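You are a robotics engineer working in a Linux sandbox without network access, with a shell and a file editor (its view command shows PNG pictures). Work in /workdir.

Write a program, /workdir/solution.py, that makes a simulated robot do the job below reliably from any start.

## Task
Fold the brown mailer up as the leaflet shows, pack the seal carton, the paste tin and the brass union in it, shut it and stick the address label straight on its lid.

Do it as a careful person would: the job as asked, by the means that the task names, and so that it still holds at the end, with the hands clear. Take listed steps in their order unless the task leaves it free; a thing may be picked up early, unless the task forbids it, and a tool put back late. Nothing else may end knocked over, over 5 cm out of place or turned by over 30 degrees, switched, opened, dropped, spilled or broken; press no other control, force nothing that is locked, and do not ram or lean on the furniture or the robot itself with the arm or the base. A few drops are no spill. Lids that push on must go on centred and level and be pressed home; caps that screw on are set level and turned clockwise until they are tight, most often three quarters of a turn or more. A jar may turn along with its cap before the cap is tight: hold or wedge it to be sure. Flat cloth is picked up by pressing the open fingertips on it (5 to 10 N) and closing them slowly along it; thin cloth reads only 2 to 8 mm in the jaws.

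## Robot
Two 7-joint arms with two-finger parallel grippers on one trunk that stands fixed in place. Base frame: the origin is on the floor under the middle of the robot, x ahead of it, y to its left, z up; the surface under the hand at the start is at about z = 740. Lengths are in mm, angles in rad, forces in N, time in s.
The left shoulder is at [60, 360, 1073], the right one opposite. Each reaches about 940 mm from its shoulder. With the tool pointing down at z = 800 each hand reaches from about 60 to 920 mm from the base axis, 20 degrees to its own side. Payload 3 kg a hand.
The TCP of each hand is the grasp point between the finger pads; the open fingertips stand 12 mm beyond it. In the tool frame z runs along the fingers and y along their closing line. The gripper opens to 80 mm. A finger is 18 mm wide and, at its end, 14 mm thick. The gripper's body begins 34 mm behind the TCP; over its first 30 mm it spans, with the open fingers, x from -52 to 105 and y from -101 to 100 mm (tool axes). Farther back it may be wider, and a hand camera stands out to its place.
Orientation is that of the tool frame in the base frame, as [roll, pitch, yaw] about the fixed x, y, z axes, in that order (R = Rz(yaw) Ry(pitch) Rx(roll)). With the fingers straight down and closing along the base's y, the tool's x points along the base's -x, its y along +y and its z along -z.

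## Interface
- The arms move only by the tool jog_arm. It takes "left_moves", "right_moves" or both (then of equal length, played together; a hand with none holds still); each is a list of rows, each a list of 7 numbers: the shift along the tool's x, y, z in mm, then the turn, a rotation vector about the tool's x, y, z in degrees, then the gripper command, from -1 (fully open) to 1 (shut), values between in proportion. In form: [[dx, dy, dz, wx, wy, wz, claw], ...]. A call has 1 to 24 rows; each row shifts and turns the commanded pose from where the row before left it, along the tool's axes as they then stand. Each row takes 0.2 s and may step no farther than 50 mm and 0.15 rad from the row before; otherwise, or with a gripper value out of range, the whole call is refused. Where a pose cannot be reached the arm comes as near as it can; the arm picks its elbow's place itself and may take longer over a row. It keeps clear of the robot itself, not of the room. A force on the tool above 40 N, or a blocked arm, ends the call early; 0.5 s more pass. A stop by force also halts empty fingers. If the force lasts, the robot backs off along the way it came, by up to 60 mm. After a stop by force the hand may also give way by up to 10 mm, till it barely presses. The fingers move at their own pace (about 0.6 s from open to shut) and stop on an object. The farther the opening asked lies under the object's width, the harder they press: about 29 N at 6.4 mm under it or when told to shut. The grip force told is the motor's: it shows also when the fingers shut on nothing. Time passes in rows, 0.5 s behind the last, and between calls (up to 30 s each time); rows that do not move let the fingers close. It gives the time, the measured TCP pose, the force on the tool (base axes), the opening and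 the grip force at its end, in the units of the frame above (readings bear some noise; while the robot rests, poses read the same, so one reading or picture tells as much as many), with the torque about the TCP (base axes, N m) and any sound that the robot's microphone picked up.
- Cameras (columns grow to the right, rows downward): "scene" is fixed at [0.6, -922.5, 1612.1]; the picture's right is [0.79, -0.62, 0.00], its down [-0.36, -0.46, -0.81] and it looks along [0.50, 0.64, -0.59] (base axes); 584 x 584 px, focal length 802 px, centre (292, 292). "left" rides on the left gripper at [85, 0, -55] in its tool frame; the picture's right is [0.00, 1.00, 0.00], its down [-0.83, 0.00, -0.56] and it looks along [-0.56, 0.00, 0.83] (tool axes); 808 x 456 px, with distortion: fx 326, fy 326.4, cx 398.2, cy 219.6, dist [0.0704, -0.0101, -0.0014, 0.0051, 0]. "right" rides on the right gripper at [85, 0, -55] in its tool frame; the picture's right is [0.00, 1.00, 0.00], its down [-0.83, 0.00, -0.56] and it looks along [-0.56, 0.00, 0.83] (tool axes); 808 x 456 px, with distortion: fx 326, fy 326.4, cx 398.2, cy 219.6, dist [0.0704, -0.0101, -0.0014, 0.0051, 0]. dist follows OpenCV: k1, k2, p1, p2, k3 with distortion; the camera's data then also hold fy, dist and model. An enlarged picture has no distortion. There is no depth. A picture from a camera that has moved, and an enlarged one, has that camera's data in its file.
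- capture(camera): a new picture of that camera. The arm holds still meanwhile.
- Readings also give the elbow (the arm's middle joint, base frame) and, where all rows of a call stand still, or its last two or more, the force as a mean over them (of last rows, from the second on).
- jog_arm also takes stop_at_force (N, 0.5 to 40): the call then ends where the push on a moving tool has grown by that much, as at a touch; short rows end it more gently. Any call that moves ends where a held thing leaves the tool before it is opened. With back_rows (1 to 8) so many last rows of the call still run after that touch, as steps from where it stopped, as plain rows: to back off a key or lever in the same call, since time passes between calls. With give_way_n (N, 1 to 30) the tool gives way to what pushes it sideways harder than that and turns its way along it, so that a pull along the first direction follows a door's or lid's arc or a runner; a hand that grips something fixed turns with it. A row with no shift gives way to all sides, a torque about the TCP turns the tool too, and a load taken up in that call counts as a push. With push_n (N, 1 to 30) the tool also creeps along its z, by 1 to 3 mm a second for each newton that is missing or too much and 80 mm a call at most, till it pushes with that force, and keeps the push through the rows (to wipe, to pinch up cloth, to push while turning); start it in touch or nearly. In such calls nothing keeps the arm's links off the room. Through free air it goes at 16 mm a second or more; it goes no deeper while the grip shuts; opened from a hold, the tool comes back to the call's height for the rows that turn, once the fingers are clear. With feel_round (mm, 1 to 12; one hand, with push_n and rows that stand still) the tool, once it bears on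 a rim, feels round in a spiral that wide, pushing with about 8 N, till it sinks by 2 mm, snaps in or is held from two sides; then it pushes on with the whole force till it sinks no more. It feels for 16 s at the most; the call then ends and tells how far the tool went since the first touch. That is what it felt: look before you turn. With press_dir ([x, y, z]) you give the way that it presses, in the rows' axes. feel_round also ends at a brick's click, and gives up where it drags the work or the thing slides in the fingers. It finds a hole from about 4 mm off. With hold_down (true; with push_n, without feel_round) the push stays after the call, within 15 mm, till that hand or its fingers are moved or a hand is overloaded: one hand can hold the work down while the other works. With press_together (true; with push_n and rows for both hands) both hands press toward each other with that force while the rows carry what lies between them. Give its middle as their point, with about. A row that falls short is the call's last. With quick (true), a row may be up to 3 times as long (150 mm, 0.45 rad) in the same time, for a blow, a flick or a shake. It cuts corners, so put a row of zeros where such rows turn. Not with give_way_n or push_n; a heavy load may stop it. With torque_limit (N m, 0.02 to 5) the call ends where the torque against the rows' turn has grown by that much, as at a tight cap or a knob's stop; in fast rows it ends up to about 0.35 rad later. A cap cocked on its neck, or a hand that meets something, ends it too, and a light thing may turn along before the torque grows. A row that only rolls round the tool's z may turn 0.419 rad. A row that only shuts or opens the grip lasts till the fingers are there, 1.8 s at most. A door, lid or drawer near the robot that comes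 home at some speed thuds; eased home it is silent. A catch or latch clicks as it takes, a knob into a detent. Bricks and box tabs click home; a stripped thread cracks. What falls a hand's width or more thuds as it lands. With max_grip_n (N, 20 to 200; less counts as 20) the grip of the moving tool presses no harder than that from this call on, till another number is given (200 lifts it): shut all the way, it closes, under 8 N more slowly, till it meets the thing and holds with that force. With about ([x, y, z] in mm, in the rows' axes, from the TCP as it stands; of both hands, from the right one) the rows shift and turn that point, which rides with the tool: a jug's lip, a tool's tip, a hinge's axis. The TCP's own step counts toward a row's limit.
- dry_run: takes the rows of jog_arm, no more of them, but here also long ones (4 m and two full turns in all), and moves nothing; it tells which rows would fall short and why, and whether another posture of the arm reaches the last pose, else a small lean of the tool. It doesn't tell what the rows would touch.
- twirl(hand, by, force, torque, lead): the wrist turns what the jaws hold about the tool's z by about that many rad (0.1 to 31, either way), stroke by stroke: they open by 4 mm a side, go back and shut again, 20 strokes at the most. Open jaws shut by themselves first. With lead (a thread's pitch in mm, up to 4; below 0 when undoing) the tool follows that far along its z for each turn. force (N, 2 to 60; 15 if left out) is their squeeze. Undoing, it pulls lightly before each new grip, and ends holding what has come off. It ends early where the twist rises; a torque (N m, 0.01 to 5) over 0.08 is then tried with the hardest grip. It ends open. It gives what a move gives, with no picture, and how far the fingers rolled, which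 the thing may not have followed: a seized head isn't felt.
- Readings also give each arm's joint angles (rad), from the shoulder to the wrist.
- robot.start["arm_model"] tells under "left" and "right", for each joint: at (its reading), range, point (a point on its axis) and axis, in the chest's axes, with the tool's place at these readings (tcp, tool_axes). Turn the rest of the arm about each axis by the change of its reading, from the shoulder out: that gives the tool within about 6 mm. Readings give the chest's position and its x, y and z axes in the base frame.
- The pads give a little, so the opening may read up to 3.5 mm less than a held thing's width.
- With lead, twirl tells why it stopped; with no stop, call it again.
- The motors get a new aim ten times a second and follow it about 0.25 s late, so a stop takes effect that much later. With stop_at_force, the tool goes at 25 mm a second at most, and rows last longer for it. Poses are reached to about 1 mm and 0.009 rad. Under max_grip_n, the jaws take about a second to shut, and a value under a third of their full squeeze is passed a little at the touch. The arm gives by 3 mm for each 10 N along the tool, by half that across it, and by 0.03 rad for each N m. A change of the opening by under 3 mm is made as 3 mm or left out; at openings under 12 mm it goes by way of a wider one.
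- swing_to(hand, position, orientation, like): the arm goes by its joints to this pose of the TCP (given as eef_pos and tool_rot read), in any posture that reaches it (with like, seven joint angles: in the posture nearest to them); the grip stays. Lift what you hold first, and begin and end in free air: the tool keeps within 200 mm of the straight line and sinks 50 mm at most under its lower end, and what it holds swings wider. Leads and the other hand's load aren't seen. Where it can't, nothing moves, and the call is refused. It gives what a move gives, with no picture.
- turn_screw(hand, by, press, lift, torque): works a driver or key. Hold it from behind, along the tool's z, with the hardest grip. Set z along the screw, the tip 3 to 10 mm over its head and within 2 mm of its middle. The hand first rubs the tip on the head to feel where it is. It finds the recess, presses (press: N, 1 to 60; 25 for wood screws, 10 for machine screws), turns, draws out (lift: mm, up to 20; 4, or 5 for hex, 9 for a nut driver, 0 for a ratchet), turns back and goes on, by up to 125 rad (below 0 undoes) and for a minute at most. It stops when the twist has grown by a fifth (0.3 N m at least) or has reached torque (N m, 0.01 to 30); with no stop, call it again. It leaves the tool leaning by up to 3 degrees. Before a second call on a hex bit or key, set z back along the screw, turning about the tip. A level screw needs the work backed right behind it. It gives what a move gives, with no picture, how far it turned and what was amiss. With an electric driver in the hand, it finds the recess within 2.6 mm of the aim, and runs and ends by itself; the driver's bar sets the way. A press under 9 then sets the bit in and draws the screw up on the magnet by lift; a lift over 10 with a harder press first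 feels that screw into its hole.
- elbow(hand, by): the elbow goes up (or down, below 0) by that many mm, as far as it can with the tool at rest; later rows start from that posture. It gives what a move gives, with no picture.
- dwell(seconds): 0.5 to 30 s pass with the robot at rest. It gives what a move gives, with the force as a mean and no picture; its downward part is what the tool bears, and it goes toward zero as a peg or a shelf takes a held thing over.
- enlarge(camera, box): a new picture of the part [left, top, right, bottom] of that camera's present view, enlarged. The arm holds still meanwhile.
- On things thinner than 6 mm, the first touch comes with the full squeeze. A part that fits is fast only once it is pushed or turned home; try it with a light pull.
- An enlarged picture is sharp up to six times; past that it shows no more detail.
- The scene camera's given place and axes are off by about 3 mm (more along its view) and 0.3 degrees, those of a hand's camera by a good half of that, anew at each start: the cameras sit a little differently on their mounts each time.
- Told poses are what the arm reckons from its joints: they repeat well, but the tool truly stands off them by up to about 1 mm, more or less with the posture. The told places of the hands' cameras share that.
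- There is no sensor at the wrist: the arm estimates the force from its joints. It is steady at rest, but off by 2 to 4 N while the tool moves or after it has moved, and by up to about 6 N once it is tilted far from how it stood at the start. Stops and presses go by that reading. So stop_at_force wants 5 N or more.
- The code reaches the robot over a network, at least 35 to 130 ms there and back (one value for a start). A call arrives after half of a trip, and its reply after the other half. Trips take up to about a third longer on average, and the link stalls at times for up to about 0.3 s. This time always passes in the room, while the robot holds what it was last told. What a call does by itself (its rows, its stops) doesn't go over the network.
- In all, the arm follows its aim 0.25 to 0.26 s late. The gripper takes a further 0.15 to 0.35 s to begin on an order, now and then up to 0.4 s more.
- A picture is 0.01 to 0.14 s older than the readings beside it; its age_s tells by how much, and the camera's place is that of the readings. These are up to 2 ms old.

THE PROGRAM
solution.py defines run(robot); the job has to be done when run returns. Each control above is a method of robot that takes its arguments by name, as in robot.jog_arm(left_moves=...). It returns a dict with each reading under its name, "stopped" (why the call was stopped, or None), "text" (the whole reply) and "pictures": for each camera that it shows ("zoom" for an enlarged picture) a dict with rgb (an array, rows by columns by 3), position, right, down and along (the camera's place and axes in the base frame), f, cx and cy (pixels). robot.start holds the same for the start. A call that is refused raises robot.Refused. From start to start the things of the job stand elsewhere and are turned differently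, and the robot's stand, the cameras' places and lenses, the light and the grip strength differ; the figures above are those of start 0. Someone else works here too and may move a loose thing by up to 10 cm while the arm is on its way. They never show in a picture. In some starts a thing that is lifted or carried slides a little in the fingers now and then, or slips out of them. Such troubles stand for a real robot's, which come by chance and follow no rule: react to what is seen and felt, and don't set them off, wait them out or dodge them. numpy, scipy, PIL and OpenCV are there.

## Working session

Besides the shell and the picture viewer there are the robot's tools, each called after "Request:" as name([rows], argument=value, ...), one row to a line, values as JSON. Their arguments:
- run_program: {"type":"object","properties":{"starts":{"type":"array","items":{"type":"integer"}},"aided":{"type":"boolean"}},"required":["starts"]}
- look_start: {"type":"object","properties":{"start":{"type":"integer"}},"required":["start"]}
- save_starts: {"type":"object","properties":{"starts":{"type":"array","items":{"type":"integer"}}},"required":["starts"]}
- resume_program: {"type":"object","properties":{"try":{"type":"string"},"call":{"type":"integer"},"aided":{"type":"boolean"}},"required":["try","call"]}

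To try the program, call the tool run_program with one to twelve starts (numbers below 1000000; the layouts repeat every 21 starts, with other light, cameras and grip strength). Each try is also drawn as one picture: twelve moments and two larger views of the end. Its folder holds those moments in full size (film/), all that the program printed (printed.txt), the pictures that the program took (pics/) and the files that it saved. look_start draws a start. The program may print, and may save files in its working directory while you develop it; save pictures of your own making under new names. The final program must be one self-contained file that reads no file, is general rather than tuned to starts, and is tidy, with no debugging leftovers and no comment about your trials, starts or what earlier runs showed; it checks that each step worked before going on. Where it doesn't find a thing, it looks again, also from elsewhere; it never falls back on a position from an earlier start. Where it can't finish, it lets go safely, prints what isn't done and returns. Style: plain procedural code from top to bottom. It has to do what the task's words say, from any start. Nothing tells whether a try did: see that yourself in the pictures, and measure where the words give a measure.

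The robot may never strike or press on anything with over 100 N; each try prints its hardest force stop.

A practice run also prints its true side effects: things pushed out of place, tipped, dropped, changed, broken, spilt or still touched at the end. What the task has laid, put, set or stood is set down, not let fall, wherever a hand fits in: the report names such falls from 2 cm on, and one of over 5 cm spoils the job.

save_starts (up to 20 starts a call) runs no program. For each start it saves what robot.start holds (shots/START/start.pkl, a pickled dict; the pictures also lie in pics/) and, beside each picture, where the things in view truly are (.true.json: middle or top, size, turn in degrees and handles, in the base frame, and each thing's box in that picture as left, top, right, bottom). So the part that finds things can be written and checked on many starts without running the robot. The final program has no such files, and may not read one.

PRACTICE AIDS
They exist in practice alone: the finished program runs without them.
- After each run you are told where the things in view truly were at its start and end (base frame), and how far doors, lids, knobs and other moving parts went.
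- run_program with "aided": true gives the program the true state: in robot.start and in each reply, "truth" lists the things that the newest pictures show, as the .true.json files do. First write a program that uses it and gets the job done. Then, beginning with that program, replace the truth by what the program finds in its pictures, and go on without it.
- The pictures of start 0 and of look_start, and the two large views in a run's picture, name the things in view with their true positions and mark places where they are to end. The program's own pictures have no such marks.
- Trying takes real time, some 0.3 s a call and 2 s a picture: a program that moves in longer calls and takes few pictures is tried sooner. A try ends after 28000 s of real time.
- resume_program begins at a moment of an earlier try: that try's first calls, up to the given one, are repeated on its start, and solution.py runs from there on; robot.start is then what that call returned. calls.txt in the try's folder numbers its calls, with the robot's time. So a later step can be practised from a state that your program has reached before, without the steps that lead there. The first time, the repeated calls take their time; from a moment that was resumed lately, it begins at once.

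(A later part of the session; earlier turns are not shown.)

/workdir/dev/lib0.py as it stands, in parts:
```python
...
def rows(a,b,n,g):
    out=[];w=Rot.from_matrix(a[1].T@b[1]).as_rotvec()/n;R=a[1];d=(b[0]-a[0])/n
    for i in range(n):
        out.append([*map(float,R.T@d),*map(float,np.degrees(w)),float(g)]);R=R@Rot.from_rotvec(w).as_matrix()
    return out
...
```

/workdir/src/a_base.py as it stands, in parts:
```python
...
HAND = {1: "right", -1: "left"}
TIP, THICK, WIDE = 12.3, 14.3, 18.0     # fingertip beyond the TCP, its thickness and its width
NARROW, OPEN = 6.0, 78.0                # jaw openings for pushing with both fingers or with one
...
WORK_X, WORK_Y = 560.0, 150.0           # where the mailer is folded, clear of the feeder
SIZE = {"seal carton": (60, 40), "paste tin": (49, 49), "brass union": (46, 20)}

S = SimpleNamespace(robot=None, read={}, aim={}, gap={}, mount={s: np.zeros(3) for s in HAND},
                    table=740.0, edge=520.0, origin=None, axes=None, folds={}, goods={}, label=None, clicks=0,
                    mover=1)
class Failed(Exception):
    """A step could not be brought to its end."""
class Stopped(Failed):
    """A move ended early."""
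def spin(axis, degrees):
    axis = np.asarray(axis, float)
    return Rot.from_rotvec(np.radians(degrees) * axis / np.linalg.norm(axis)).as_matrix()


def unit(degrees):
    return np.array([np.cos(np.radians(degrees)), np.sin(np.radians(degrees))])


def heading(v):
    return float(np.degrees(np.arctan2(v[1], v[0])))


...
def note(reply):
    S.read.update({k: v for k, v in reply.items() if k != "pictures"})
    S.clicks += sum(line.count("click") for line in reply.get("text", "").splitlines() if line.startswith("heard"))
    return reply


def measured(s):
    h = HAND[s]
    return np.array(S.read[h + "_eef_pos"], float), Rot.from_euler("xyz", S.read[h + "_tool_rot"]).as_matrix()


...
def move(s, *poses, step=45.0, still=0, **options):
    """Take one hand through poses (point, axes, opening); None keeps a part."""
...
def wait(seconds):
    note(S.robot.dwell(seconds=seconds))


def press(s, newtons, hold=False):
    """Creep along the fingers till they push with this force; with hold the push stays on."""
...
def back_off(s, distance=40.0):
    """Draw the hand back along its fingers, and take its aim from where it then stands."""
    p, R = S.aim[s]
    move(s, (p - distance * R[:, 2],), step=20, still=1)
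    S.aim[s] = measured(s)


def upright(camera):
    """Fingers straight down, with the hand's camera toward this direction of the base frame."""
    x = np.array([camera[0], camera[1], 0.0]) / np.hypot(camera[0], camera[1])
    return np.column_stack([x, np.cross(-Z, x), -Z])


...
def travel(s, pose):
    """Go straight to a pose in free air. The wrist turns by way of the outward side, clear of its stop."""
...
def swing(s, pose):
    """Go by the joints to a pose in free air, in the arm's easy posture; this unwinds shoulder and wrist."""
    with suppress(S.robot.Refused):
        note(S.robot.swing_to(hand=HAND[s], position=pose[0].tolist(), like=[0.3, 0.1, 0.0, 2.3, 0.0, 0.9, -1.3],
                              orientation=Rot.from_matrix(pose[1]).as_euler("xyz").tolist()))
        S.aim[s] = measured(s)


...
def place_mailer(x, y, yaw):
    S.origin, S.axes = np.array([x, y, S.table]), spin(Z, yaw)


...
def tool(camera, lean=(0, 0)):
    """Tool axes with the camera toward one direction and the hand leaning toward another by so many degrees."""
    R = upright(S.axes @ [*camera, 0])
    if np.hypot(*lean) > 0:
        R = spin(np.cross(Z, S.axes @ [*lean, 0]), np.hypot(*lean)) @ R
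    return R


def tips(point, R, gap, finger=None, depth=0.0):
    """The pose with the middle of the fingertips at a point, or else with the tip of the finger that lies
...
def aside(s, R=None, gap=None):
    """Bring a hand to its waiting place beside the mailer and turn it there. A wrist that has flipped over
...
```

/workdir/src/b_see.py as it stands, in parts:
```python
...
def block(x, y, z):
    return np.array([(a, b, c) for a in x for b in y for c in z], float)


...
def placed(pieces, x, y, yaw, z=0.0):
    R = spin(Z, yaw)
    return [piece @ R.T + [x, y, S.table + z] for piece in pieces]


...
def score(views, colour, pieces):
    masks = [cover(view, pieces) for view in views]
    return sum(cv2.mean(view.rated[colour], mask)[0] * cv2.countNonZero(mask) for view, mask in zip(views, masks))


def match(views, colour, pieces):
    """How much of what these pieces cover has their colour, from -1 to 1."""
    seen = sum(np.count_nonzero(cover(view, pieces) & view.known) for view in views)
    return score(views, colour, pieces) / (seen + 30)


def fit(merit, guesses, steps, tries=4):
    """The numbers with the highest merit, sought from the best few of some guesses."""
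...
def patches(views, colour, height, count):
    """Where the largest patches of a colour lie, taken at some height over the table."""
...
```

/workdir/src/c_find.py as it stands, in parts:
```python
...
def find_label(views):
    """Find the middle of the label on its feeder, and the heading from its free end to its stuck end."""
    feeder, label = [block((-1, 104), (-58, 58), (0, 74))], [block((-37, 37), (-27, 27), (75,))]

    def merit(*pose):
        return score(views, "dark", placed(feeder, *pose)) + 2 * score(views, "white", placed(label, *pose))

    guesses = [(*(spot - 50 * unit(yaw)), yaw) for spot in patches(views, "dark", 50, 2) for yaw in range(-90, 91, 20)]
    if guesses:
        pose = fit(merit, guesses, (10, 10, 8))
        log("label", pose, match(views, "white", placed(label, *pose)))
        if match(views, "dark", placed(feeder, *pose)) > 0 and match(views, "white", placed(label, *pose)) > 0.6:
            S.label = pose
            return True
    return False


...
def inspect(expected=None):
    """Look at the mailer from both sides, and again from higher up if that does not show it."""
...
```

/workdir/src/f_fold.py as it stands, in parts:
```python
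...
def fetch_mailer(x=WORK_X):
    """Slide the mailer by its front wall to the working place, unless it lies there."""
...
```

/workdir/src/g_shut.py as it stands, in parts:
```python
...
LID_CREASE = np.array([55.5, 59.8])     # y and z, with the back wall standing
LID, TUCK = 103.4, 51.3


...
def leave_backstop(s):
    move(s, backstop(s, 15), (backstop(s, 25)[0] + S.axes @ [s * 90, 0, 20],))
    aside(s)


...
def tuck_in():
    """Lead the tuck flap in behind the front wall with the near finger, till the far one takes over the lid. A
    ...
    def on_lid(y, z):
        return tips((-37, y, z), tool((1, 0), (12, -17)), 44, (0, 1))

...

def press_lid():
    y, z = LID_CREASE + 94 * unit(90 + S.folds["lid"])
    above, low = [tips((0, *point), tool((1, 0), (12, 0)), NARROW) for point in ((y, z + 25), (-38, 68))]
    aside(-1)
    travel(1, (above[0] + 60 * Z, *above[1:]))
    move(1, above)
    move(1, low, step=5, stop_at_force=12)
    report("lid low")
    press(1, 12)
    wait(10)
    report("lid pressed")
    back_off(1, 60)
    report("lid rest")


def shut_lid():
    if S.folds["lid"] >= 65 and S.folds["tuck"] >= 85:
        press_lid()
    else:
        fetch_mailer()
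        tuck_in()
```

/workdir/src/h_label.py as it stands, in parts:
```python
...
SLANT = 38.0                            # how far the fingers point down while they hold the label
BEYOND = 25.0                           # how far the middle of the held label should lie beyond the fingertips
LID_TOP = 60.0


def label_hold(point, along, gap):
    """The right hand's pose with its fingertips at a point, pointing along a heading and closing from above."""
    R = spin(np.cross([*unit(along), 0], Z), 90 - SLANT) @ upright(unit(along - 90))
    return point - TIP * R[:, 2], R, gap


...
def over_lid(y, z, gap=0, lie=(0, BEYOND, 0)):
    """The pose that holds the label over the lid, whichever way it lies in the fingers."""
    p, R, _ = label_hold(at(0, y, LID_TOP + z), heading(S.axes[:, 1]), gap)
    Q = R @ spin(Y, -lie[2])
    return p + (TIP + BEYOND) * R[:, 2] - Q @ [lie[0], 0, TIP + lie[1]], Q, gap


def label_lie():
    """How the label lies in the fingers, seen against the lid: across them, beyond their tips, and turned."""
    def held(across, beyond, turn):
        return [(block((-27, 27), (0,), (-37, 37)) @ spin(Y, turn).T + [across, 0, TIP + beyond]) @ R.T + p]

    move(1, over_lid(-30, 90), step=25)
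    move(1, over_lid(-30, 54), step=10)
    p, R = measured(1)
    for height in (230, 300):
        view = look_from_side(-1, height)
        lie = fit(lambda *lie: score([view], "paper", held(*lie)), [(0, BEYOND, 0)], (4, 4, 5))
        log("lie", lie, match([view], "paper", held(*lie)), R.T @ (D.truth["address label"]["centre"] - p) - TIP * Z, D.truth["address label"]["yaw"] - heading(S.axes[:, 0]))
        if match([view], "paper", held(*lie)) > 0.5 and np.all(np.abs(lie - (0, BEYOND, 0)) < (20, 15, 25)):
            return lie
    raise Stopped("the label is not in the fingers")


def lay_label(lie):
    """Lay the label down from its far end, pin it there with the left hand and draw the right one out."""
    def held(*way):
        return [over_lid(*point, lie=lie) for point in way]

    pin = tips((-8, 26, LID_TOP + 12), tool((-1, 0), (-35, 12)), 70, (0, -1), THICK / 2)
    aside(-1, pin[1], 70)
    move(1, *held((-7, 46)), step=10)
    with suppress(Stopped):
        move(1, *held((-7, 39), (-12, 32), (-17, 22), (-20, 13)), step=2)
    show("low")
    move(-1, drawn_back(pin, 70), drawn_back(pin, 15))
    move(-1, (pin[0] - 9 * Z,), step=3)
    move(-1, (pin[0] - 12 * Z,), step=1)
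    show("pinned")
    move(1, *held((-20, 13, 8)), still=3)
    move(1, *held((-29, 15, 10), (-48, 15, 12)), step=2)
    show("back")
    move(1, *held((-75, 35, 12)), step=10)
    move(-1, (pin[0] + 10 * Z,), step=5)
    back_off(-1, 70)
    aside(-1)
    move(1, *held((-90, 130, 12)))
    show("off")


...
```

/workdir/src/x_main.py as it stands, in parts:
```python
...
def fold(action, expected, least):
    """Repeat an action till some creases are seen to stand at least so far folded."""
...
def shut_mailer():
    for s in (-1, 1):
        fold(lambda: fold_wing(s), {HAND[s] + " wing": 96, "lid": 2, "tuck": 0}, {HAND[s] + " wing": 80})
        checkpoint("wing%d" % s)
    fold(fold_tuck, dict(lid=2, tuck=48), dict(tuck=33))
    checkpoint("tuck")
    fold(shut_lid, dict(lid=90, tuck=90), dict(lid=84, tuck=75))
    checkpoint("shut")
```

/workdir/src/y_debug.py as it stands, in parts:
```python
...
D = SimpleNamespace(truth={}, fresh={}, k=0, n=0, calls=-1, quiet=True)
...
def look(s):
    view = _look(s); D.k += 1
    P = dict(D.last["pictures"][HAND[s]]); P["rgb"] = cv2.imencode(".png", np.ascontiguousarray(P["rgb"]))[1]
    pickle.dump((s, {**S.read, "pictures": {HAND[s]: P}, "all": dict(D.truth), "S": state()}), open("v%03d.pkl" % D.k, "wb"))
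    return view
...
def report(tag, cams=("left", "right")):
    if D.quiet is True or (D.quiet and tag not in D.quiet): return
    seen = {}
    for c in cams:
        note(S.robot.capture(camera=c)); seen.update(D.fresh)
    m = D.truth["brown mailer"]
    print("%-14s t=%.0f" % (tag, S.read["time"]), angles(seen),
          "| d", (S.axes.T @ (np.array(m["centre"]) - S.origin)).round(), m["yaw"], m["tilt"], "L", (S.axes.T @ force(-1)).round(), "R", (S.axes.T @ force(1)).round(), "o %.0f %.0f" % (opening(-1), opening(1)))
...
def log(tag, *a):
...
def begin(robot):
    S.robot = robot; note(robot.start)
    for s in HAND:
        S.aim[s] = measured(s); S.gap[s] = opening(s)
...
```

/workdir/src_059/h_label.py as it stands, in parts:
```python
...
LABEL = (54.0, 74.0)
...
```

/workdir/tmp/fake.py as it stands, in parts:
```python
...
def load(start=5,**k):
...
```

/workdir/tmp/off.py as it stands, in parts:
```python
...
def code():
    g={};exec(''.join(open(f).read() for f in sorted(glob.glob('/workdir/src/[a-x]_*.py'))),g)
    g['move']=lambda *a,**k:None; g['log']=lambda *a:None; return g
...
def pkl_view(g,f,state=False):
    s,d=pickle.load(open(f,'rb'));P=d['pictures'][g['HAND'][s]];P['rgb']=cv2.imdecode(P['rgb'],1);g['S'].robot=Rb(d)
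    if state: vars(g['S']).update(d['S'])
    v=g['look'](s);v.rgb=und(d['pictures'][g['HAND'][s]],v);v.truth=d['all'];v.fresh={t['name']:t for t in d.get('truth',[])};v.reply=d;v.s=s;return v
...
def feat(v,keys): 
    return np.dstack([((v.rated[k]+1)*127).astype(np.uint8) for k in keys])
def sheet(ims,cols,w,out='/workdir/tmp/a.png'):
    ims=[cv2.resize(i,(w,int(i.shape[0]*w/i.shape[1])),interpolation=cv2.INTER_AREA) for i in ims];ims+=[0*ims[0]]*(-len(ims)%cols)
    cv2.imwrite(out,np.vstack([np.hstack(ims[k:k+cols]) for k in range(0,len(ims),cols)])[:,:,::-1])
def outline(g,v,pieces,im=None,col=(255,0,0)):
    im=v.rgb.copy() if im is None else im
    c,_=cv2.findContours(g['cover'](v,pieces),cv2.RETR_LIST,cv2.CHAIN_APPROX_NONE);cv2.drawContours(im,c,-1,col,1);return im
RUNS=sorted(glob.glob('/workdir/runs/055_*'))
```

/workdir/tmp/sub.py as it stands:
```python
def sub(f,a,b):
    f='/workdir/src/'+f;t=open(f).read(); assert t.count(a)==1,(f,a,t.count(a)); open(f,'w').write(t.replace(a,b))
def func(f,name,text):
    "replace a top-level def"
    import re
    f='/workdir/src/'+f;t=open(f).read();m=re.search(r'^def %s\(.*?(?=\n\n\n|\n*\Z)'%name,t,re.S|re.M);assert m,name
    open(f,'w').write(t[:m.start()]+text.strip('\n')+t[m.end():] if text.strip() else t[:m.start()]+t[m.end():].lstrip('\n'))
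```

View /workdir/tmp/a.png

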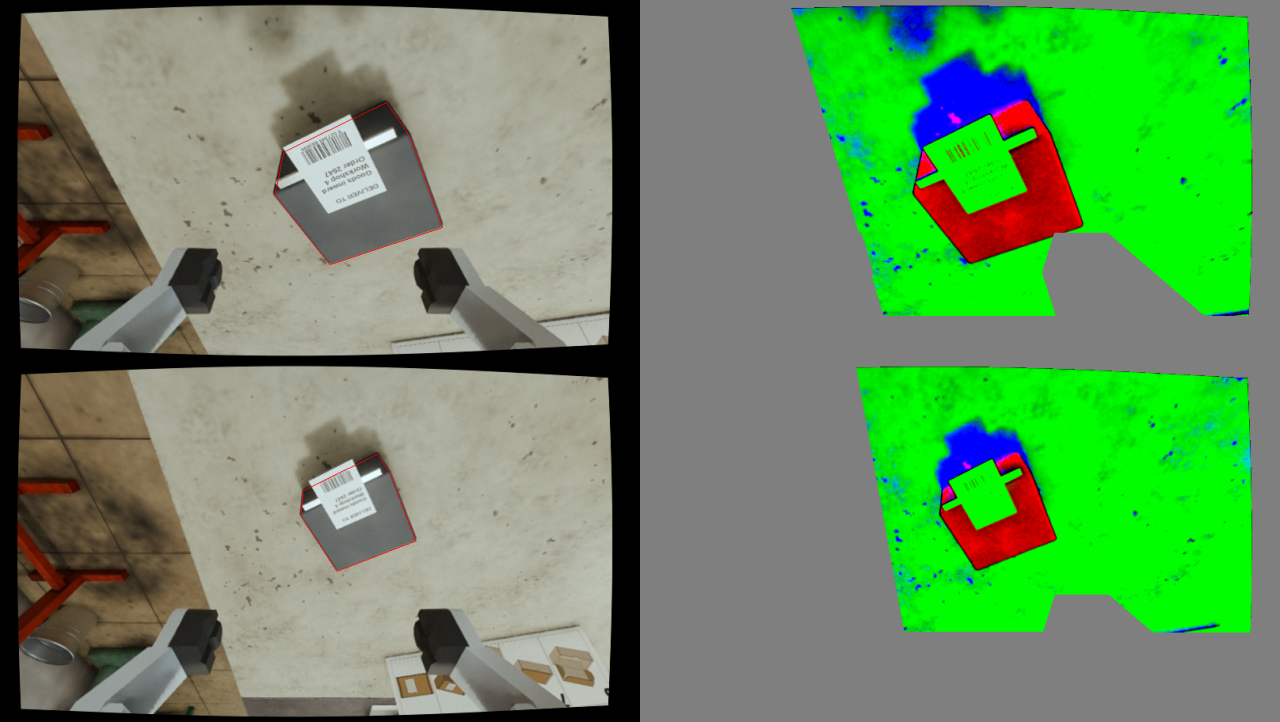

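```bash
cd /workdir/tmp; cat > e1.py <<'EOF'
from sub import *
f='../src/c_find.py'
sub(f,'''    feeder, label = [block((-1, 104), (-58, 58), (0, 74))], [block((-37, 37), (-27, 27), (75,))]
''','''    feeder, label = [block((-1, 104), (-58, 58), (0, 74))], [block((-37, 37), (-27, 27), (75,))]
    bare = [block((42, 100), (-54, 54), (74,))]
''')
sub(f,'''match(views, "dark", placed(feeder, *pose)) > 0 and''','''match(views, "dark", placed(bare, *pose)) > 0 and''')
f='../src/g_shut.py'
sub(f,'''        return tips((-37, y, z), tool((1, 0), (12, -17)), 44, (0, 1))''','''        return tips((-37, y, z), tool((1, 0), (12, -17)), 62, (0, 1))''')
sub(f,'''    with suppress(Stopped):
        move(1, on_lid(-17, 76), step=4)
    report("taken over")
    move(1, on_lid(-28, 64), step=4, stop_at_force=15)
    report("down")
    press(1, 12)
    wait(10)
    report("pressed")
    back_off(1, 60)
    report("free")
    leave_backstop(-1)
''','''    with suppress(Stopped):
        move(1, on_lid(-10, 76), step=3)
    report("taken over")
    with suppress(Stopped):
        move(1, on_lid(-20, 68), step=4, stop_at_force=12)
    report("down")
    wait(5)
    back_off(1, 60)
    report("free")
    leave_backstop(-1)
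''')
func(f,'press_lid','''def press_lid():
    """Press the lid home at its front edge. From above it looks shut well before it is, so its height is felt."""
    above, low = [tips((0, -38, z), tool((1, 0), (12, 0)), NARROW) for z in (115, 68)]
    aside(-1)
    for newtons in (12, 18, 24):
        travel(1, (above[0] + 40 * Z, *above[1:]))
        move(1, above)
        with suppress(Stopped):
            move(1, low, step=5, stop_at_force=newtons)
        report("lid low")
        press(1, newtons)
        wait(10)
        point, R = measured(1)
        report("lid pressed")
        back_off(1, 60)
        log("lid height", point[2] + TIP * R[2, 2] - S.table)
        if point[2] + TIP * R[2, 2] < S.table + LID_TOP + 4:
            return
    raise Failed("the lid did not go home")
''')
func(f,'shut_lid','''def shut_lid():
    fetch_mailer()
    tuck_in()
''')
sub(f,'LID, TUCK = 103.4, 51.3\n','LID, TUCK = 103.4, 51.3                 # their lengths\nLID_TOP = 60.0                          # the height of the shut lid\n')
sub('../src/h_label.py','LID_TOP = 60.0\n','')
sub('../src/x_main.py','''    fold(shut_lid, dict(lid=90, tuck=90), dict(lid=84, tuck=75))
''','''    fold(shut_lid, dict(lid=82, tuck=95), dict(lid=68, tuck=80))
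    press_lid()
    inspect(dict(lid=90, tuck=90))
''')
EOF
python3 e1.py; cat > v15.py <<'EOF'
from off import *
g=code();S=g['S'];globals().update({k:v for k,v in g.items() if not k.startswith('__')})
bare=[block((42, 100), (-54, 54), (74,))];label=[block((-37, 37), (-27, 27), (75,))]
for r in RUNS:
    out=[]
    for js in ((1,2),(1,2,3,4),(10,)):
        S.edge=479 if int(r.split('start')[1])%21 in(7,17) else 428
        V=[pkl_view(g,f'{r}/v{j:03d}.pkl') for j in js]
        ok=find_label(V);t=V[-1].truth['address label']
        out.append((ok,(S.label-[*t['centre'][:2],t['yaw']+90]).round(1).tolist(),round(match(V,'dark',placed(bare,*S.label)),2),round(match(V,'white',placed(label,*S.label)),2)))
    print(r[-7:],*out)
EOF
python3 v15.py; cd ..; ./res.sh 070_start15 tuck 'D.quiet=("taken over","down","free","lid pressed"); fold(shut_lid, dict(lid=82, tuck=95), dict(lid=68, tuck=80)); press_lid(); inspect(dict(lid=90, tuck=90)); checkpoint("shut"); D.quiet=True; stick_label()'; sed -i '/log("give"/d' src/g_shut.py; sh build.sh
```

```text
call 703Traceback (most recent call last):
  File "/workdir/tmp/v15.py", line 10, in <module>
    out.append((ok,(S.label-[*t['centre'][:2],t['yaw']+90]).round(1).tolist(),round(match(V,'dark',placed(bare,*S.label)),2),round(match(V,'white',placed(label,*S.label)),2)))
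                    ~~~~~~~^~~~~~~~~~~~~~~~~~~~~~~~~~~~~~~
TypeError: unsupported operand type(s) for -: 'NoneType' and 'list'
```

Request:
resume_program(try="070_start15", call=703, aided=true)

```text
start 15: the program ran to its end; ended at 1449 s after 178 calls; force stops 0; side effects: none; picture: runs/073_start15/film.png
truly, at the start (base frame, mm): brown mailer middle [652.0, -99.0, 741.0], turned -1.0 degrees; seal carton middle [858.0, 158.0, 748.0], turned 73.0 degrees; brown mailer inside top [652.0, -95.0, 743.0], turned -1.0 degrees; paste tin middle [510.0, 237.0, 748.0], turned 138.0 degrees; brass union middle [712.0, 218.0, 748.0], turned 166.0 degrees; address label middle [592.0, -377.0, 815.0], turned -62.0 degrees; label feeder middle [632.0, -355.0, 777.0], turned -62.0 degrees; brown mailer front wall middle [650.0, -181.0, 741.0], turned to 0.0 degrees (shut 90.0, open 0.0); brown mailer left front ear middle [537.0, -177.0, 741.0], turned to -0.0 degrees (shut 90.0, open 0.0); brown mailer tuck flap middle [658.0, 142.0, 741.0], turned to -0.0 degrees (shut 90.0, open 0.0); brown mailer left outer wall middle [529.0, -96.0, 741.0], turned to -0.0 degrees (shut 90.0, open 0.0); brown mailer left lid wing middle [553.0, 68.0, 741.0], turned to 0.0 degrees (shut 90.0, open 0.0); brown mailer left wall top middle [497.0, -95.0, 741.0], turned to 0.0 degrees (shut 90.0, open 0.0); brown mailer lid middle [656.0, 64.0, 741.0], turned to -0.0 degrees (shut 90.0, open 0.0); brown mailer right front ear middle [763.0, -183.0, 741.0], turned to -0.0 degrees (shut 90.0, open 0.0); brown mailer left inner wall middle [465.0, -94.0, 741.0], turned to 0.0 degrees (shut 90.0, open 0.0)
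truly, at the end (base frame, mm): address label middle [555.0, 150.0, 799.0], turned -87.0 degrees; brown mailer right wall top middle [559.0, 63.0, 800.0], turned to 89.8 degrees (shut 90.0, open 0.0); brown mailer left wall top middle [541.0, 242.0, 800.0], turned to 89.9 degrees (shut 90.0, open 0.0); brown mailer right outer wall middle [560.0, 59.0, 771.0], turned to 89.5 degrees (shut 90.0, open 0.0); brown mailer left outer wall middle [541.0, 245.0, 771.0], turned to 89.5 degrees (shut 90.0, open 0.0); brown mailer right lid wing middle [559.0, 73.0, 776.0], turned to 96.3 degrees (shut 90.0, open 0.0); brown mailer left lid wing middle [543.0, 231.0, 776.0], turned to 97.8 degrees (shut 90.0, open 0.0); brown mailer right inner wall middle [559.0, 66.0, 771.0], turned to 89.5 degrees (shut 90.0, open 0.0); brown mailer left inner wall middle [541.0, 238.0, 771.0], turned to 89.4 degrees (shut 90.0, open 0.0); brown mailer lid middle [551.0, 152.0, 797.0], turned to 91.5 degrees (shut 90.0, open 0.0); brown mailer back wall middle [603.0, 158.0, 771.0], turned to 91.0 degrees (shut 90.0, open 0.0); brown mailer tuck flap middle [500.0, 147.0, 769.0], turned to 88.0 degrees (shut 90.0, open 0.0); brown mailer front wall middle [497.0, 147.0, 770.0], turned to 89.4 degrees (shut 90.0, open 0.0); label feeder middle [632.0, -355.0, 777.0], turned -62.0 degrees
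truly, parts that move: brown mailer front wall turns from 90 (shut) to 0 (open) degrees: 0 at the start, 0 to 89.9 on the way, 89.4 at the end; brown mailer left front ear turns from 90 (shut) to 0 (open) degrees: -0 at the start, -0 to 89.5 on the way, 89.5 at the end; brown mailer tuck flap turns from 90 (shut) to 0 (open) degrees: -0 at the start, -0 to 116.1 on the way, 88 at the end; brown mailer left outer wall turns from 90 (shut) to 0 (open) degrees: -0 at the start, -0 to 89.5 on the way, 89.5 at the end; brown mailer left lid wing turns from 90 (shut) to 0 (open) degrees: 0 at the start, 0 to 97.9 on the way, 97.8 at the end; brown mailer left wall top turns from 90 (shut) to 0 (open) degrees: 0 at the start, 0 to 89.9 on the way, 89.9 at the end; brown mailer lid turns from 90 (shut) to 0 (open) degrees: -0 at the start, -0 to 91.5 on the way, 91.5 at the end; brown mailer right front ear turns from 90 (shut) to 0 (open) degrees: -0 at the start, -0 to 89.5 on the way, 89.5 at the end
taken over     t=1223 b=91 f=89 Lwing=98 lid=72 tuck flap=102 | d [-6. -5.  1.] -86.0 0 L [ 0. -2. -1.] R [1. 2. 5.] o 60 62
down           t=1225 b=91 f=89 Lwing=98 lid=82 tuck flap=97 | d [ -7. -13.   1.] -84.0 0 L [ 0. -2. -1.] R [2. 1. 4.] o 60 62
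free           t=1232 b=91 f=89 Lwing=98 lid=82 tuck flap=97 | d [ -7. -13.   1.] -84.0 0 L [ 0. -3. -1.] R [-1.  1.  2.] o 60 62
  mailer t=1251 [549. 147. -84.] err [-0.5 -1.8 -0.4] 0.95 lid=84/82 tuck flap=95/97
lid pressed    t=1274 b=91 f=89 Lwing=98 lid=92 Rwing=96 tuck flap=88 | d [-4.  1.  1.] -84.0 0 L [ 2.  0. -2.] R [ 3. -1.  9.] o 78 5
  lid height t=1276 58.57
  mailer t=1285 [550. 149. -85.] err [-0.4 -1.9 -1. ] 0.93 lid=90/92 tuck flap=90/88
== shut: call 765 t=1287 v56
  label t=1293 [ 573. -276.  -37.] err [-19.4 101.  -65.4] 0.95
  label t=1300 [ 592. -377.   29.] err [-0.2  0.   0.8] 0.96
  label t=1306 [ 592. -377.   29.] err [ 0.4 -0.   0.9] 0.95
  mailer t=1326 [552. 149. -84.] err [ 1.8 -2.1  0.2] 0.95 lid=90/92
== peeled: call 792 t=1327 v60
  lie t=1337 [ 0.6 24.7 -4.1] 0.87 [-0.6  1.9 23.2] -0.18
  !! right t=1366  err [  1.7  -2.4 -11.5] ['an: row 3 (row 3: joint 5, 6 at its end (1 is at the shoulder); short by 12.0 mm and 0.017 rad)'] [ 1.8  1.  -0.9  1.5  2.9 -0.6 -3.2]
  mailer t=1389 [549. 149. -85.] err [ 0.3 -1.6 -1. ] 0.94 lid=90/92
  on lid t=1389 [-0.1  5.3 -4.4] 0.88 [ 0.8  3.6 59. ]
  mailer t=1449 [550. 149. -85.] err [ 0.4 -2.5 -1.1] 0.93 lid=90/92
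  on lid t=1449 [-0.9  5.3 -4. ] 0.9 [-0.1  4.6 59. ]
```

```bash
cd /workdir
awk '$1>1286 && $1<1372' runs/073_start15/joints.txt | sed 's/^\([0-9.]*\) \[[^]]*\]/\1/' | cut -c1-75 | uniq -f1 | head -50
cd tmp; cat > v14.py <<'EOF'
from off import *
g=code();S=g['S'];globals().update({k:v for k,v in g.items() if not k.startswith('__')});g['log']=print
V=[pkl_view(g,f'/workdir/runs/073_start15/v{j:03d}.pkl',True) for j in (57,61)]
feeder, label = [block((-1, 104), (-58, 58), (0, 74))], [block((-37, 37), (-27, 27), (75,))]
for pose in ((592,-377,28),(573,-276,-37)): print(score(V[:1], "dark", placed(feeder, *pose)), 2 * score(V[:1], "white", placed(label, *pose)))
print(patches(V[:1],'dark',50,2))
sheet([outline(g,V[0],placed(feeder,573,-276,-37)),feat(V[0],('dark','white','card')),V[1].rgb,feat(V[1],('paper','paper','card'))],2,700)
EOF
python3 v14.py
```

```text
1286.8 [0.53, 0.24, 0.01, 1.97, 0.0, 0.93, -1.03] [ 0.4 -2.2 -1.8] [ 0.4 -0
1287.7 [0.53, 0.24, 0.01, 1.97, 0.0, 0.93, -1.03] [ 0.4 -2.  -1.7] [0.4 0. 
1290.7 [0.24, 0.09, -0.31, 2.36, 0.04, 0.69, -0.09] [ 0.5 -1.7 -2.3] [0.6 2
1292.3 [0.71, 0.13, -0.77, 2.36, 0.14, 0.7, -0.16] [ 0.7 -1.8 -2.3] [0.7 1.
1293.2 [0.71, 0.13, -0.77, 2.36, 0.14, 0.7, -0.16] [ 0.3 -1.9 -2.4] [0.7 0.
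1294.4 [0.71, 0.13, -0.77, 2.36, 0.14, 0.7, -0.16] [ 0.3 -2.  -2.4] [0.2 0.
1295.7 [0.67, -0.22, -0.75, 2.33, -0.18, 0.97, 0.03] [ 0.3 -2.7 -2.3] [ 2.1
1298.8 [-0.69, -0.18, 0.58, 2.33, 0.12, 0.97, -0.19] [-0.2 -2.8 -2.9] [1.4 
1299.6 [-0.69, -0.18, 0.58, 2.33, 0.12, 0.97, -0.19] [ 0.  -3.1 -2.8] [1.5 
1300.8 [-0.69, -0.18, 0.58, 2.33, 0.12, 0.97, -0.19] [ 0.  -2.8 -2.8] [ 1.5
1302.1 [-0.66, 0.11, 0.6, 2.36, -0.09, 0.7, -0.0] [ 0.2 -1.8 -2.8] [0.9 1.3
1305.2 [0.71, 0.13, -0.77, 2.36, 0.14, 0.7, -0.16] [-0.3 -1.3 -2.1] [1.5 0.
1306.1 [0.71, 0.13, -0.77, 2.36, 0.14, 0.7, -0.16] [-0.5 -1.2 -2.2] [1.5 0.
1311.9 [1.39, 1.1, -1.53, 2.74, 2.3, 1.48, -3.64] [-1.5 -0.5 -0.8] [ 2.1 -0
1312.9 [1.29, 1.24, -1.28, 2.67, 2.54, 1.52, -3.64] [-1.2 -0.1 -1.4] [1.1 1
1314.4 [1.3, 1.25, -1.28, 2.58, 2.54, 1.45, -3.6] [-0.9 -0.2 -1.4] [0.4 0.2
1316.8 [1.3, 1.25, -1.28, 2.58, 2.54, 1.45, -3.6] [-1.  -0.1 -1.6] [ 1.  -0
1320.7 [1.36, 1.23, -1.4, 2.6, 2.44, 1.44, -3.53] [-0.9 -0.1 -1.5] [-0.7  1
1322.1 [1.4, 1.22, -1.48, 2.61, 2.37, 1.44, -3.49] [-1.  -0.3 -1.6] [-0.8  
1323.0 [1.4, 1.22, -1.48, 2.61, 2.38, 1.44, -3.49] [-1.  -0.1 -1.5] [-0.8  
1323.8 [1.4, 1.22, -1.48, 2.61, 2.38, 1.44, -3.49] [-1.5 -1.  -0.7] [-0.8  
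1324.7 [1.4, 1.22, -1.48, 2.61, 2.38, 1.44, -3.49] [-0.9 -0.5 -0.9] [-0.9  
1325.5 [1.4, 1.22, -1.48, 2.61, 2.38, 1.44, -3.49] [-0.9 -0.5 -0.7] [-0.9  
1327.1 [1.4, 1.22, -1.48, 2.61, 2.38, 1.44, -3.49] [-1.  -0.5 -0.9] [-0.8  
1332.2 [1.45, 0.93, -0.43, 1.5, 2.14, -0.57, -2.75] [ 0.3 -0.9 -0.5] [ 0.1 
1333.6 [1.47, 1.0, -0.45, 1.49, 2.1, -0.53, -2.65] [ 0.5 -0.9 -0.5] [2.5 0.
1334.5 [1.47, 1.0, -0.45, 1.49, 2.1, -0.53, -2.65] [ 0.6 -0.8 -0.7] [2.5 0.
1335.3 [1.47, 1.0, -0.45, 1.49, 2.1, -0.53, -2.65] [-0.8 -0.3  0. ] [2.7 0.
1336.2 [1.47, 1.0, -0.45, 1.49, 2.1, -0.53, -2.65] [-0.9 -0.3  0.1] [2.8 0.
1337.0 [1.47, 1.0, -0.45, 1.49, 2.1, -0.53, -2.65] [-0.9 -0.4 -0.1] [2.8 0.
1338.1 [1.47, 1.0, -0.45, 1.49, 2.1, -0.53, -2.65] [-0.8 -0.3  0.1] [2.9 0.
1339.9 [1.47, 1.0, -0.45, 1.49, 2.1, -0.53, -2.65] [-1.9 -0.2 -2.5] [1.6 2.
1341.1 [1.52, 1.23, -0.77, 1.16, 2.86, -0.58, -3.24] [-1.7  0.  -2.5] [-0.5
1345.8 [1.52, 1.27, -0.7, 1.18, 2.72, -0.57, -3.09] [-1.   0.3 -3.1] [0.6 0
1348.0 [1.52, 1.27, -0.7, 1.18, 2.72, -0.57, -3.09] [-0.1  0.  -0.2] [0.3 1
1350.3 [1.52, 1.27, -0.7, 1.18, 2.72, -0.57, -3.09] [-1.8  1.7  6.5] [0.9 0
1351.5 [1.52, 1.27, -0.7, 1.18, 2.72, -0.57, -3.09] [-3.5  1.7 13.2] [1.6 0
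1353.3 [1.52, 1.27, -0.7, 1.18, 2.72, -0.57, -3.09] [-3.5  1.5 13.2] [0.9 0
1357.0 [1.58, 1.21, -0.65, 1.31, 2.58, -0.56, -2.94] [-3.2  1.5 13.2] [1.6 
1358.4 [1.66, 1.13, -0.67, 1.42, 2.56, -0.56, -2.9] [-3.1  1.4 13.1] [3.2 0
1360.1 [1.66, 1.13, -0.67, 1.42, 2.56, -0.56, -2.91] [-0.9 -0.9 -1.6] [3.1 
1361.8 [1.66, 1.13, -0.67, 1.42, 2.56, -0.56, -2.9] [-2.4 -0.6 -2.5] [2.7 0
1362.6 [1.66, 1.13, -0.67, 1.42, 2.56, -0.56, -2.9] [-2.3 -0.5 -2.5] [2.7 0
1364.5 [1.66, 1.13, -0.67, 1.42, 2.56, -0.56, -2.9] [-1.1 -0.2 -2.7] [2.2 1
1365.7 [1.81, 1.01, -0.9, 1.5, 2.87, -0.56, -3.24] [-0.7 -0.5 -1.2] [0.7 0.
1366.6 [1.81, 1.01, -0.9, 1.5, 2.87, -0.57, -3.24] [-0.6 -0.4 -1.4] [0.7 0.
1369.2 [2.03, 0.92, -1.44, 2.44, 2.3, 0.26, -2.88] [-1.4 -0.4 -1.1] [1.8 1.
-3776.4078248739247 17227.932061195374
-15163.504164814949 20656.192945241928
[array([ 627.5, -314.1]), array([ 682.5, -396. ])]
```

View /workdir/tmp/a.png

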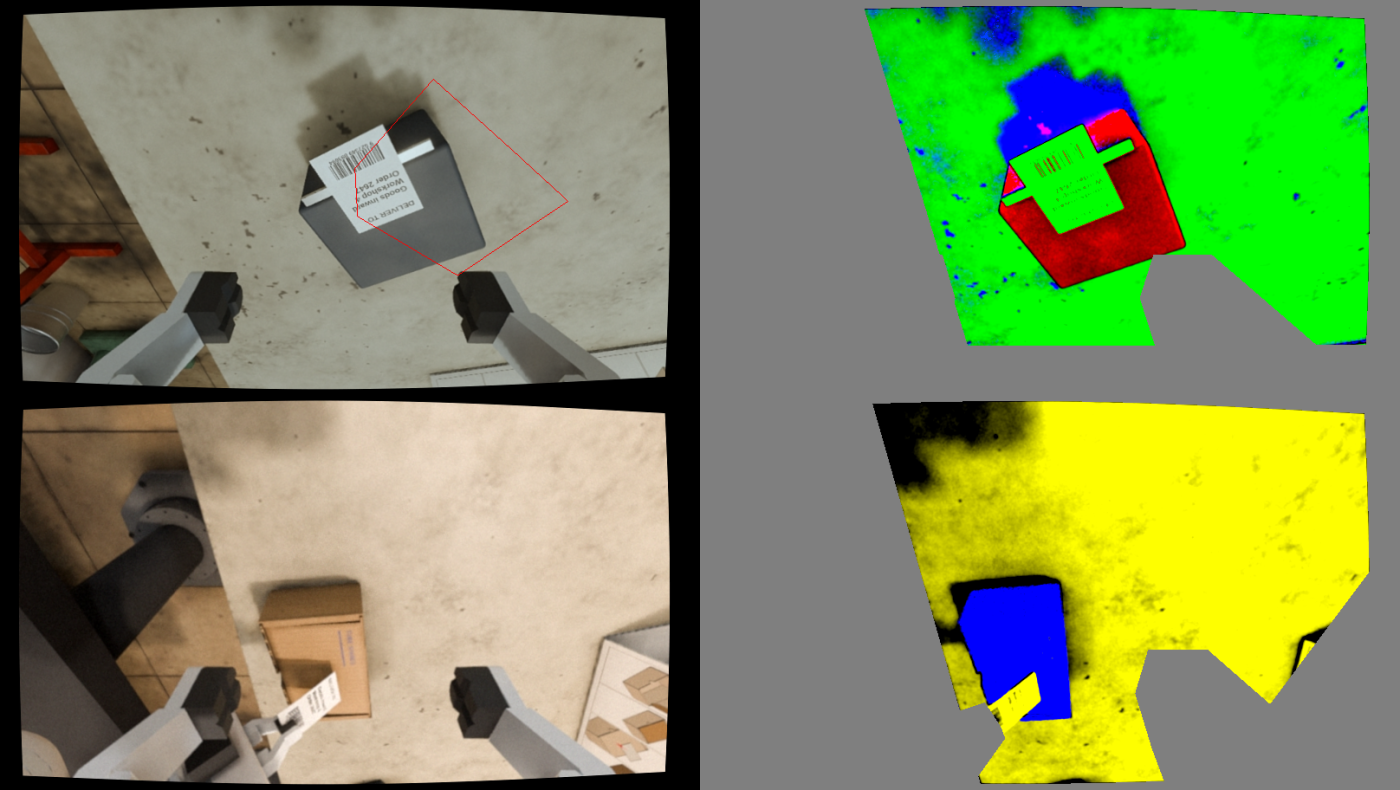

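```bash
cd /workdir/tmp; cat > e1.py <<'EOF'
from sub import *
f='../src/c_find.py'
sub(f,'''    guesses = [(*(spot - 50 * unit(yaw)), yaw) for spot in patches(views, "dark", 50, 2) for yaw in range(-90, 91, 20)]
    if guesses:
        pose = fit(merit, guesses, (10, 10, 8))
''','''    guesses = [(*(spot + (dx, dy) - 55 * unit(yaw)), yaw) for spot in patches(views, "dark", 60, 1)
               for dx in (-20, 0, 20) for dy in (-40, -20, 0, 20, 40) for yaw in range(-90, 91, 15)]
    if guesses:
        pose = fit(merit, guesses, (10, 10, 8), 6)
''')
sub('../src/g_shut.py','on_lid(-10, 76)','on_lid(-6, 76)')
sub('../src/g_shut.py','on_lid(-20, 68)','on_lid(-8, 67)')
EOF
python3 e1.py; cat > v15.py <<'EOF'
from off import *
import time
g=code();S=g['S'];globals().update({k:v for k,v in g.items() if not k.startswith('__')})
bare=[block((42, 100), (-54, 54), (74,))];label=[block((-37, 37), (-27, 27), (75,))]
def one(V):
    S.label=np.zeros(3);ok=find_label(V);t=V[-1].truth['address label'];P=[*t['centre'][:2],t['yaw']+90]
    return (int(ok),(S.label-P).round(1).tolist(),round(float(match(V,'dark',placed(bare,*P))),2),round(float(match(V,'white',placed(label,*P))),2))
t0=time.time()
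for r in RUNS:
    S.edge=479 if int(r.split('start')[1])%21 in(7,17) else 428
    print(r[-7:],*[one([pkl_view(g,f'{r}/v{j:03d}.pkl') for j in js]) for js in ((1,2),(1,2,3,4),(10,))])
for r,j in (('073',57),('073',58),('072',55),('072',57),('072',58)): print(one([pkl_view(g,f'/workdir/runs/{r}_start15/v{j:03d}.pkl',True)]))
print(time.time()-t0)
v=pkl_view(g,'/workdir/runs/073_start15/v061.pkl',True);p,R=measured(1)
for d in (0,3,4.5,6):
    held=lambda a,b,t:[((block((-27, 27), (0,), (-37, 37)) @ spin(Y, t).T + [a, 0, b]) @ spin(X,-d).T+[0,0,TIP]) @ R.T + p]
    lie=fit(lambda *l: score([v],'paper',held(*l)),[(0,25,0)],(4,4,5));print(d,lie,score([v],'paper',held(*lie)))
EOF
python3 v15.py
```

```text
start21 (0, [-790.0, 362.0, -9.0], 0.79, 0.0) (1, [-1.7, -2.3, -0.1], 0.98, 0.9) (1, [-1.9, -0.7, -0.3], 1.0, 0.89)
start22 (1, [2.0, -1.9, 0.8], 0.66, 0.84) (1, [-1.3, -2.0, 1.5], 0.83, 0.85) (1, [-0.5, 0.1, 0.6], 0.97, 0.92)
start23 (1, [0.2, 0.7, 1.7], 0.98, 0.96) (1, [0.5, 1.6, 0.9], 1.0, 0.96) (1, [-0.0, 2.2, 0.2], 1.0, 0.9)
start27 (1, [1.6, -0.4, -0.2], 0.94, 0.94) (1, [0.2, -0.4, 0.4], 0.98, 0.95) (1, [0.2, -0.6, 0.3], 1.0, 0.92)
start28 (1, [-0.0, 1.3, -1.8], 0.79, 0.83) (1, [1.3, 0.1, 0.2], 0.93, 0.91) (1, [1.0, -0.5, 0.5], 1.0, 0.94)
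start30 (1, [-0.9, -0.2, -1.4], 0.98, 0.94) (1, [0.2, -0.4, -0.4], 1.0, 0.93) (1, [0.4, -0.1, -0.2], 1.0, 0.94)
start33 (0, [-735.0, 439.0, -22.0], 0.0, 0.93) (1, [-3.6, 0.6, -0.1], 0.99, 0.9) (1, [-1.0, -0.2, -0.3], 1.0, 0.88)
start34 (1, [-0.6, 1.0, -0.1], 0.99, 0.95) (1, [-0.4, 0.9, -0.2], 1.0, 0.93) (1, [0.4, 0.7, -0.3], 1.0, 0.95)
start36 (1, [-2.1, -2.2, 1.6], 0.99, 0.91) (1, [-2.7, -1.6, 0.6], 1.0, 0.8) (1, [-1.7, -1.1, 0.3], 1.0, 0.93)
start37 (1, [0.9, 1.2, 0.6], 0.97, 0.91) (1, [1.2, 0.6, 0.5], 1.0, 0.89) (1, [0.5, 0.0, 0.3], 1.0, 0.93)
start38 (0, [-809.0, 101.0, -6.0], 0.0, 0.8) (1, [1.8, 1.1, 0.0], 0.9, 0.83) (1, [2.5, 0.8, 0.9], 0.94, 0.9)
start41 (1, [0.9, -1.5, 0.9], 0.99, 0.93) (1, [-0.1, -1.6, 0.4], 1.0, 0.86) (1, [-0.3, -0.7, 0.5], 1.0, 0.97)
(1, [0.2, -0.1, 0.7], 0.3, 0.94)
(1, [0.4, 0.2, 0.8], 0.38, 0.97)
(1, [0.1, -0.1, 0.8], 0.45, 0.94)
(1, [-0.7, 0.4, 0.6], 0.27, 0.96)
(1, [0.3, 0.1, 0.4], 0.35, 0.95)
38.676146507263184
0 [ 0.1 24.2 -4.1] 1804.2857485618442
3 [ 2.4 25.6 -1.7] 1819.1790935546157
4.5 [ 3.4 27.3  1. ] 1812.5121572911742
6 [ 4.6 28.3  3.2] 1801.144747003913
```

```bash
cd /workdir/tmp; cat > e1.py <<'EOF'
from sub import *
sub('../src/c_find.py','placed(bare, *pose)) > 0 and','placed(bare, *pose)) > -0.3 and')
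f='../src/a_base.py'
func(f,'swing','''def swing(s, pose, like=EASY):
    """Go by the joints to a pose in free air, in the posture nearest to a given one; this unwinds the arm."""
    with suppress(S.robot.Refused):
        note(S.robot.swing_to(hand=HAND[s], position=pose[0].tolist(), like=list(like),
                              orientation=Rot.from_matrix(pose[1]).as_euler("xyz").tolist()))
        S.aim[s] = measured(s)
''')
sub(f,'SIZE = {','EASY = (0.3, 0.1, 0.0, 2.3, 0.0, 0.9, -1.3)     # joint angles far from every stop, with the fingers down\nSIZE = {')
f='../src/h_label.py'
func(f,'label_lie','''def label_lie():
    """How the label lies in the fingers, seen face on against the lid: across them, beyond their tips, and turned."""
    def held(across, beyond, turn):
        sheet = block((-27, 27), (0,), (-37, 37)) @ spin(Y, turn).T + [across, 0, beyond]
        return [(sheet @ spin(X, -DROOP).T + TIP * Z) @ R.T + p]

    move(1, over_lid(15, 100), step=25)
    move(1, over_lid(15, 58), step=10)
    p, R = measured(1)
    for x, y in ((-60, 110), (-130, 90)):
        travel(-1, tips((x, y, 260), tool((0, 1)), OPEN))
        view = look(-1)
        lie = fit(lambda *lie: score([view], "paper", held(*lie)), [(0, BEYOND, 0)], (4, 4, 5))
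        log("lie", lie, match([view], "paper", held(*lie)), R.T @ (D.truth["address label"]["centre"] - p) - TIP * Z, D.truth["address label"]["yaw"] - heading(S.axes[:, 0]))
        if match([view], "paper", held(*lie)) > 0.4 and np.all(np.abs(lie - (0, BEYOND, 0)) < (20, 15, 25)):
            return lie
    raise Stopped("the label is not in the fingers")
''')
sub(f,'BEYOND = 25.0 ','DROOP = 3.5                             # how much farther the label hangs down from them\nBEYOND = 25.0 ')
EOF
python3 e1.py; cd ..; python3 - <<'E'
import json,glob
L=[]
for s in range(21):
    for f in glob.glob(f'shots/{s}/pics/*.true.json'):
        t=[t for t in json.load(open(f)) if t['name']=='address label']
        if t: L.append((*t[0]['centre'][:2],t[0]['yaw']+90));break
print(len(L))
open('src/z_run.py','w').write('''
def dry(s, poses):
    p, R = S.aim[s]; rows = []
    for q, Q, g in poses:
        rows.append([*map(float, R.T @ (q - p)), *map(float, np.degrees(Rot.from_matrix(R.T @ Q).as_rotvec())), 0]); p, R = q, Q
    t = S.robot.dry_run(**{HAND[s] + "_moves": rows})["text"]
    return "ok" if "every row is in reach" in t else t[-260:]
def J(): return np.array(S.read["right_joint angles"])
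def run(robot):
    begin(robot); place_mailer(560, 150, -90); aside(-1)
    B = (1.7, 1.0, -0.9, 1.9, -0.6, 0.2, 0.3)
    for x, y, along in %r:
        ahead = np.append(unit(along), 0); end = np.array([x, y, 821]) - 21 * ahead
        pose = np.array([*(np.array([x, y]) - 30 * unit(along)), 960]), upright((-1, 0)), OPEN
        swing(1, pose)
        pre = label_hold(end - 50 * ahead + 110 * Z, along, 34)
        swing(1, pre, B)
        a = J(); e = np.linalg.norm(S.aim[1][0] - pre[0])
        print(int(x), int(y), int(along), a, "%%.0f" %% e, dry(1, [label_hold(end - 35 * ahead, along, 0), label_hold(end, along, 0), label_hold(end + 74 * Z + 10 * ahead, along, 0)]))
    swing(1, over_lid(15, 150), B); print(J(), dry(1, [over_lid(*w) for w in ((15, 58), (-7, 46), (-20, 13), (-48, 15), (-75, 35), (-90, 130))]))
'''%L)
E
sh build.sh
```

```text
Traceback (most recent call last):
  File "<stdin>", line 5, in <module>
TypeError: string indices must be integers, not 'str'
```

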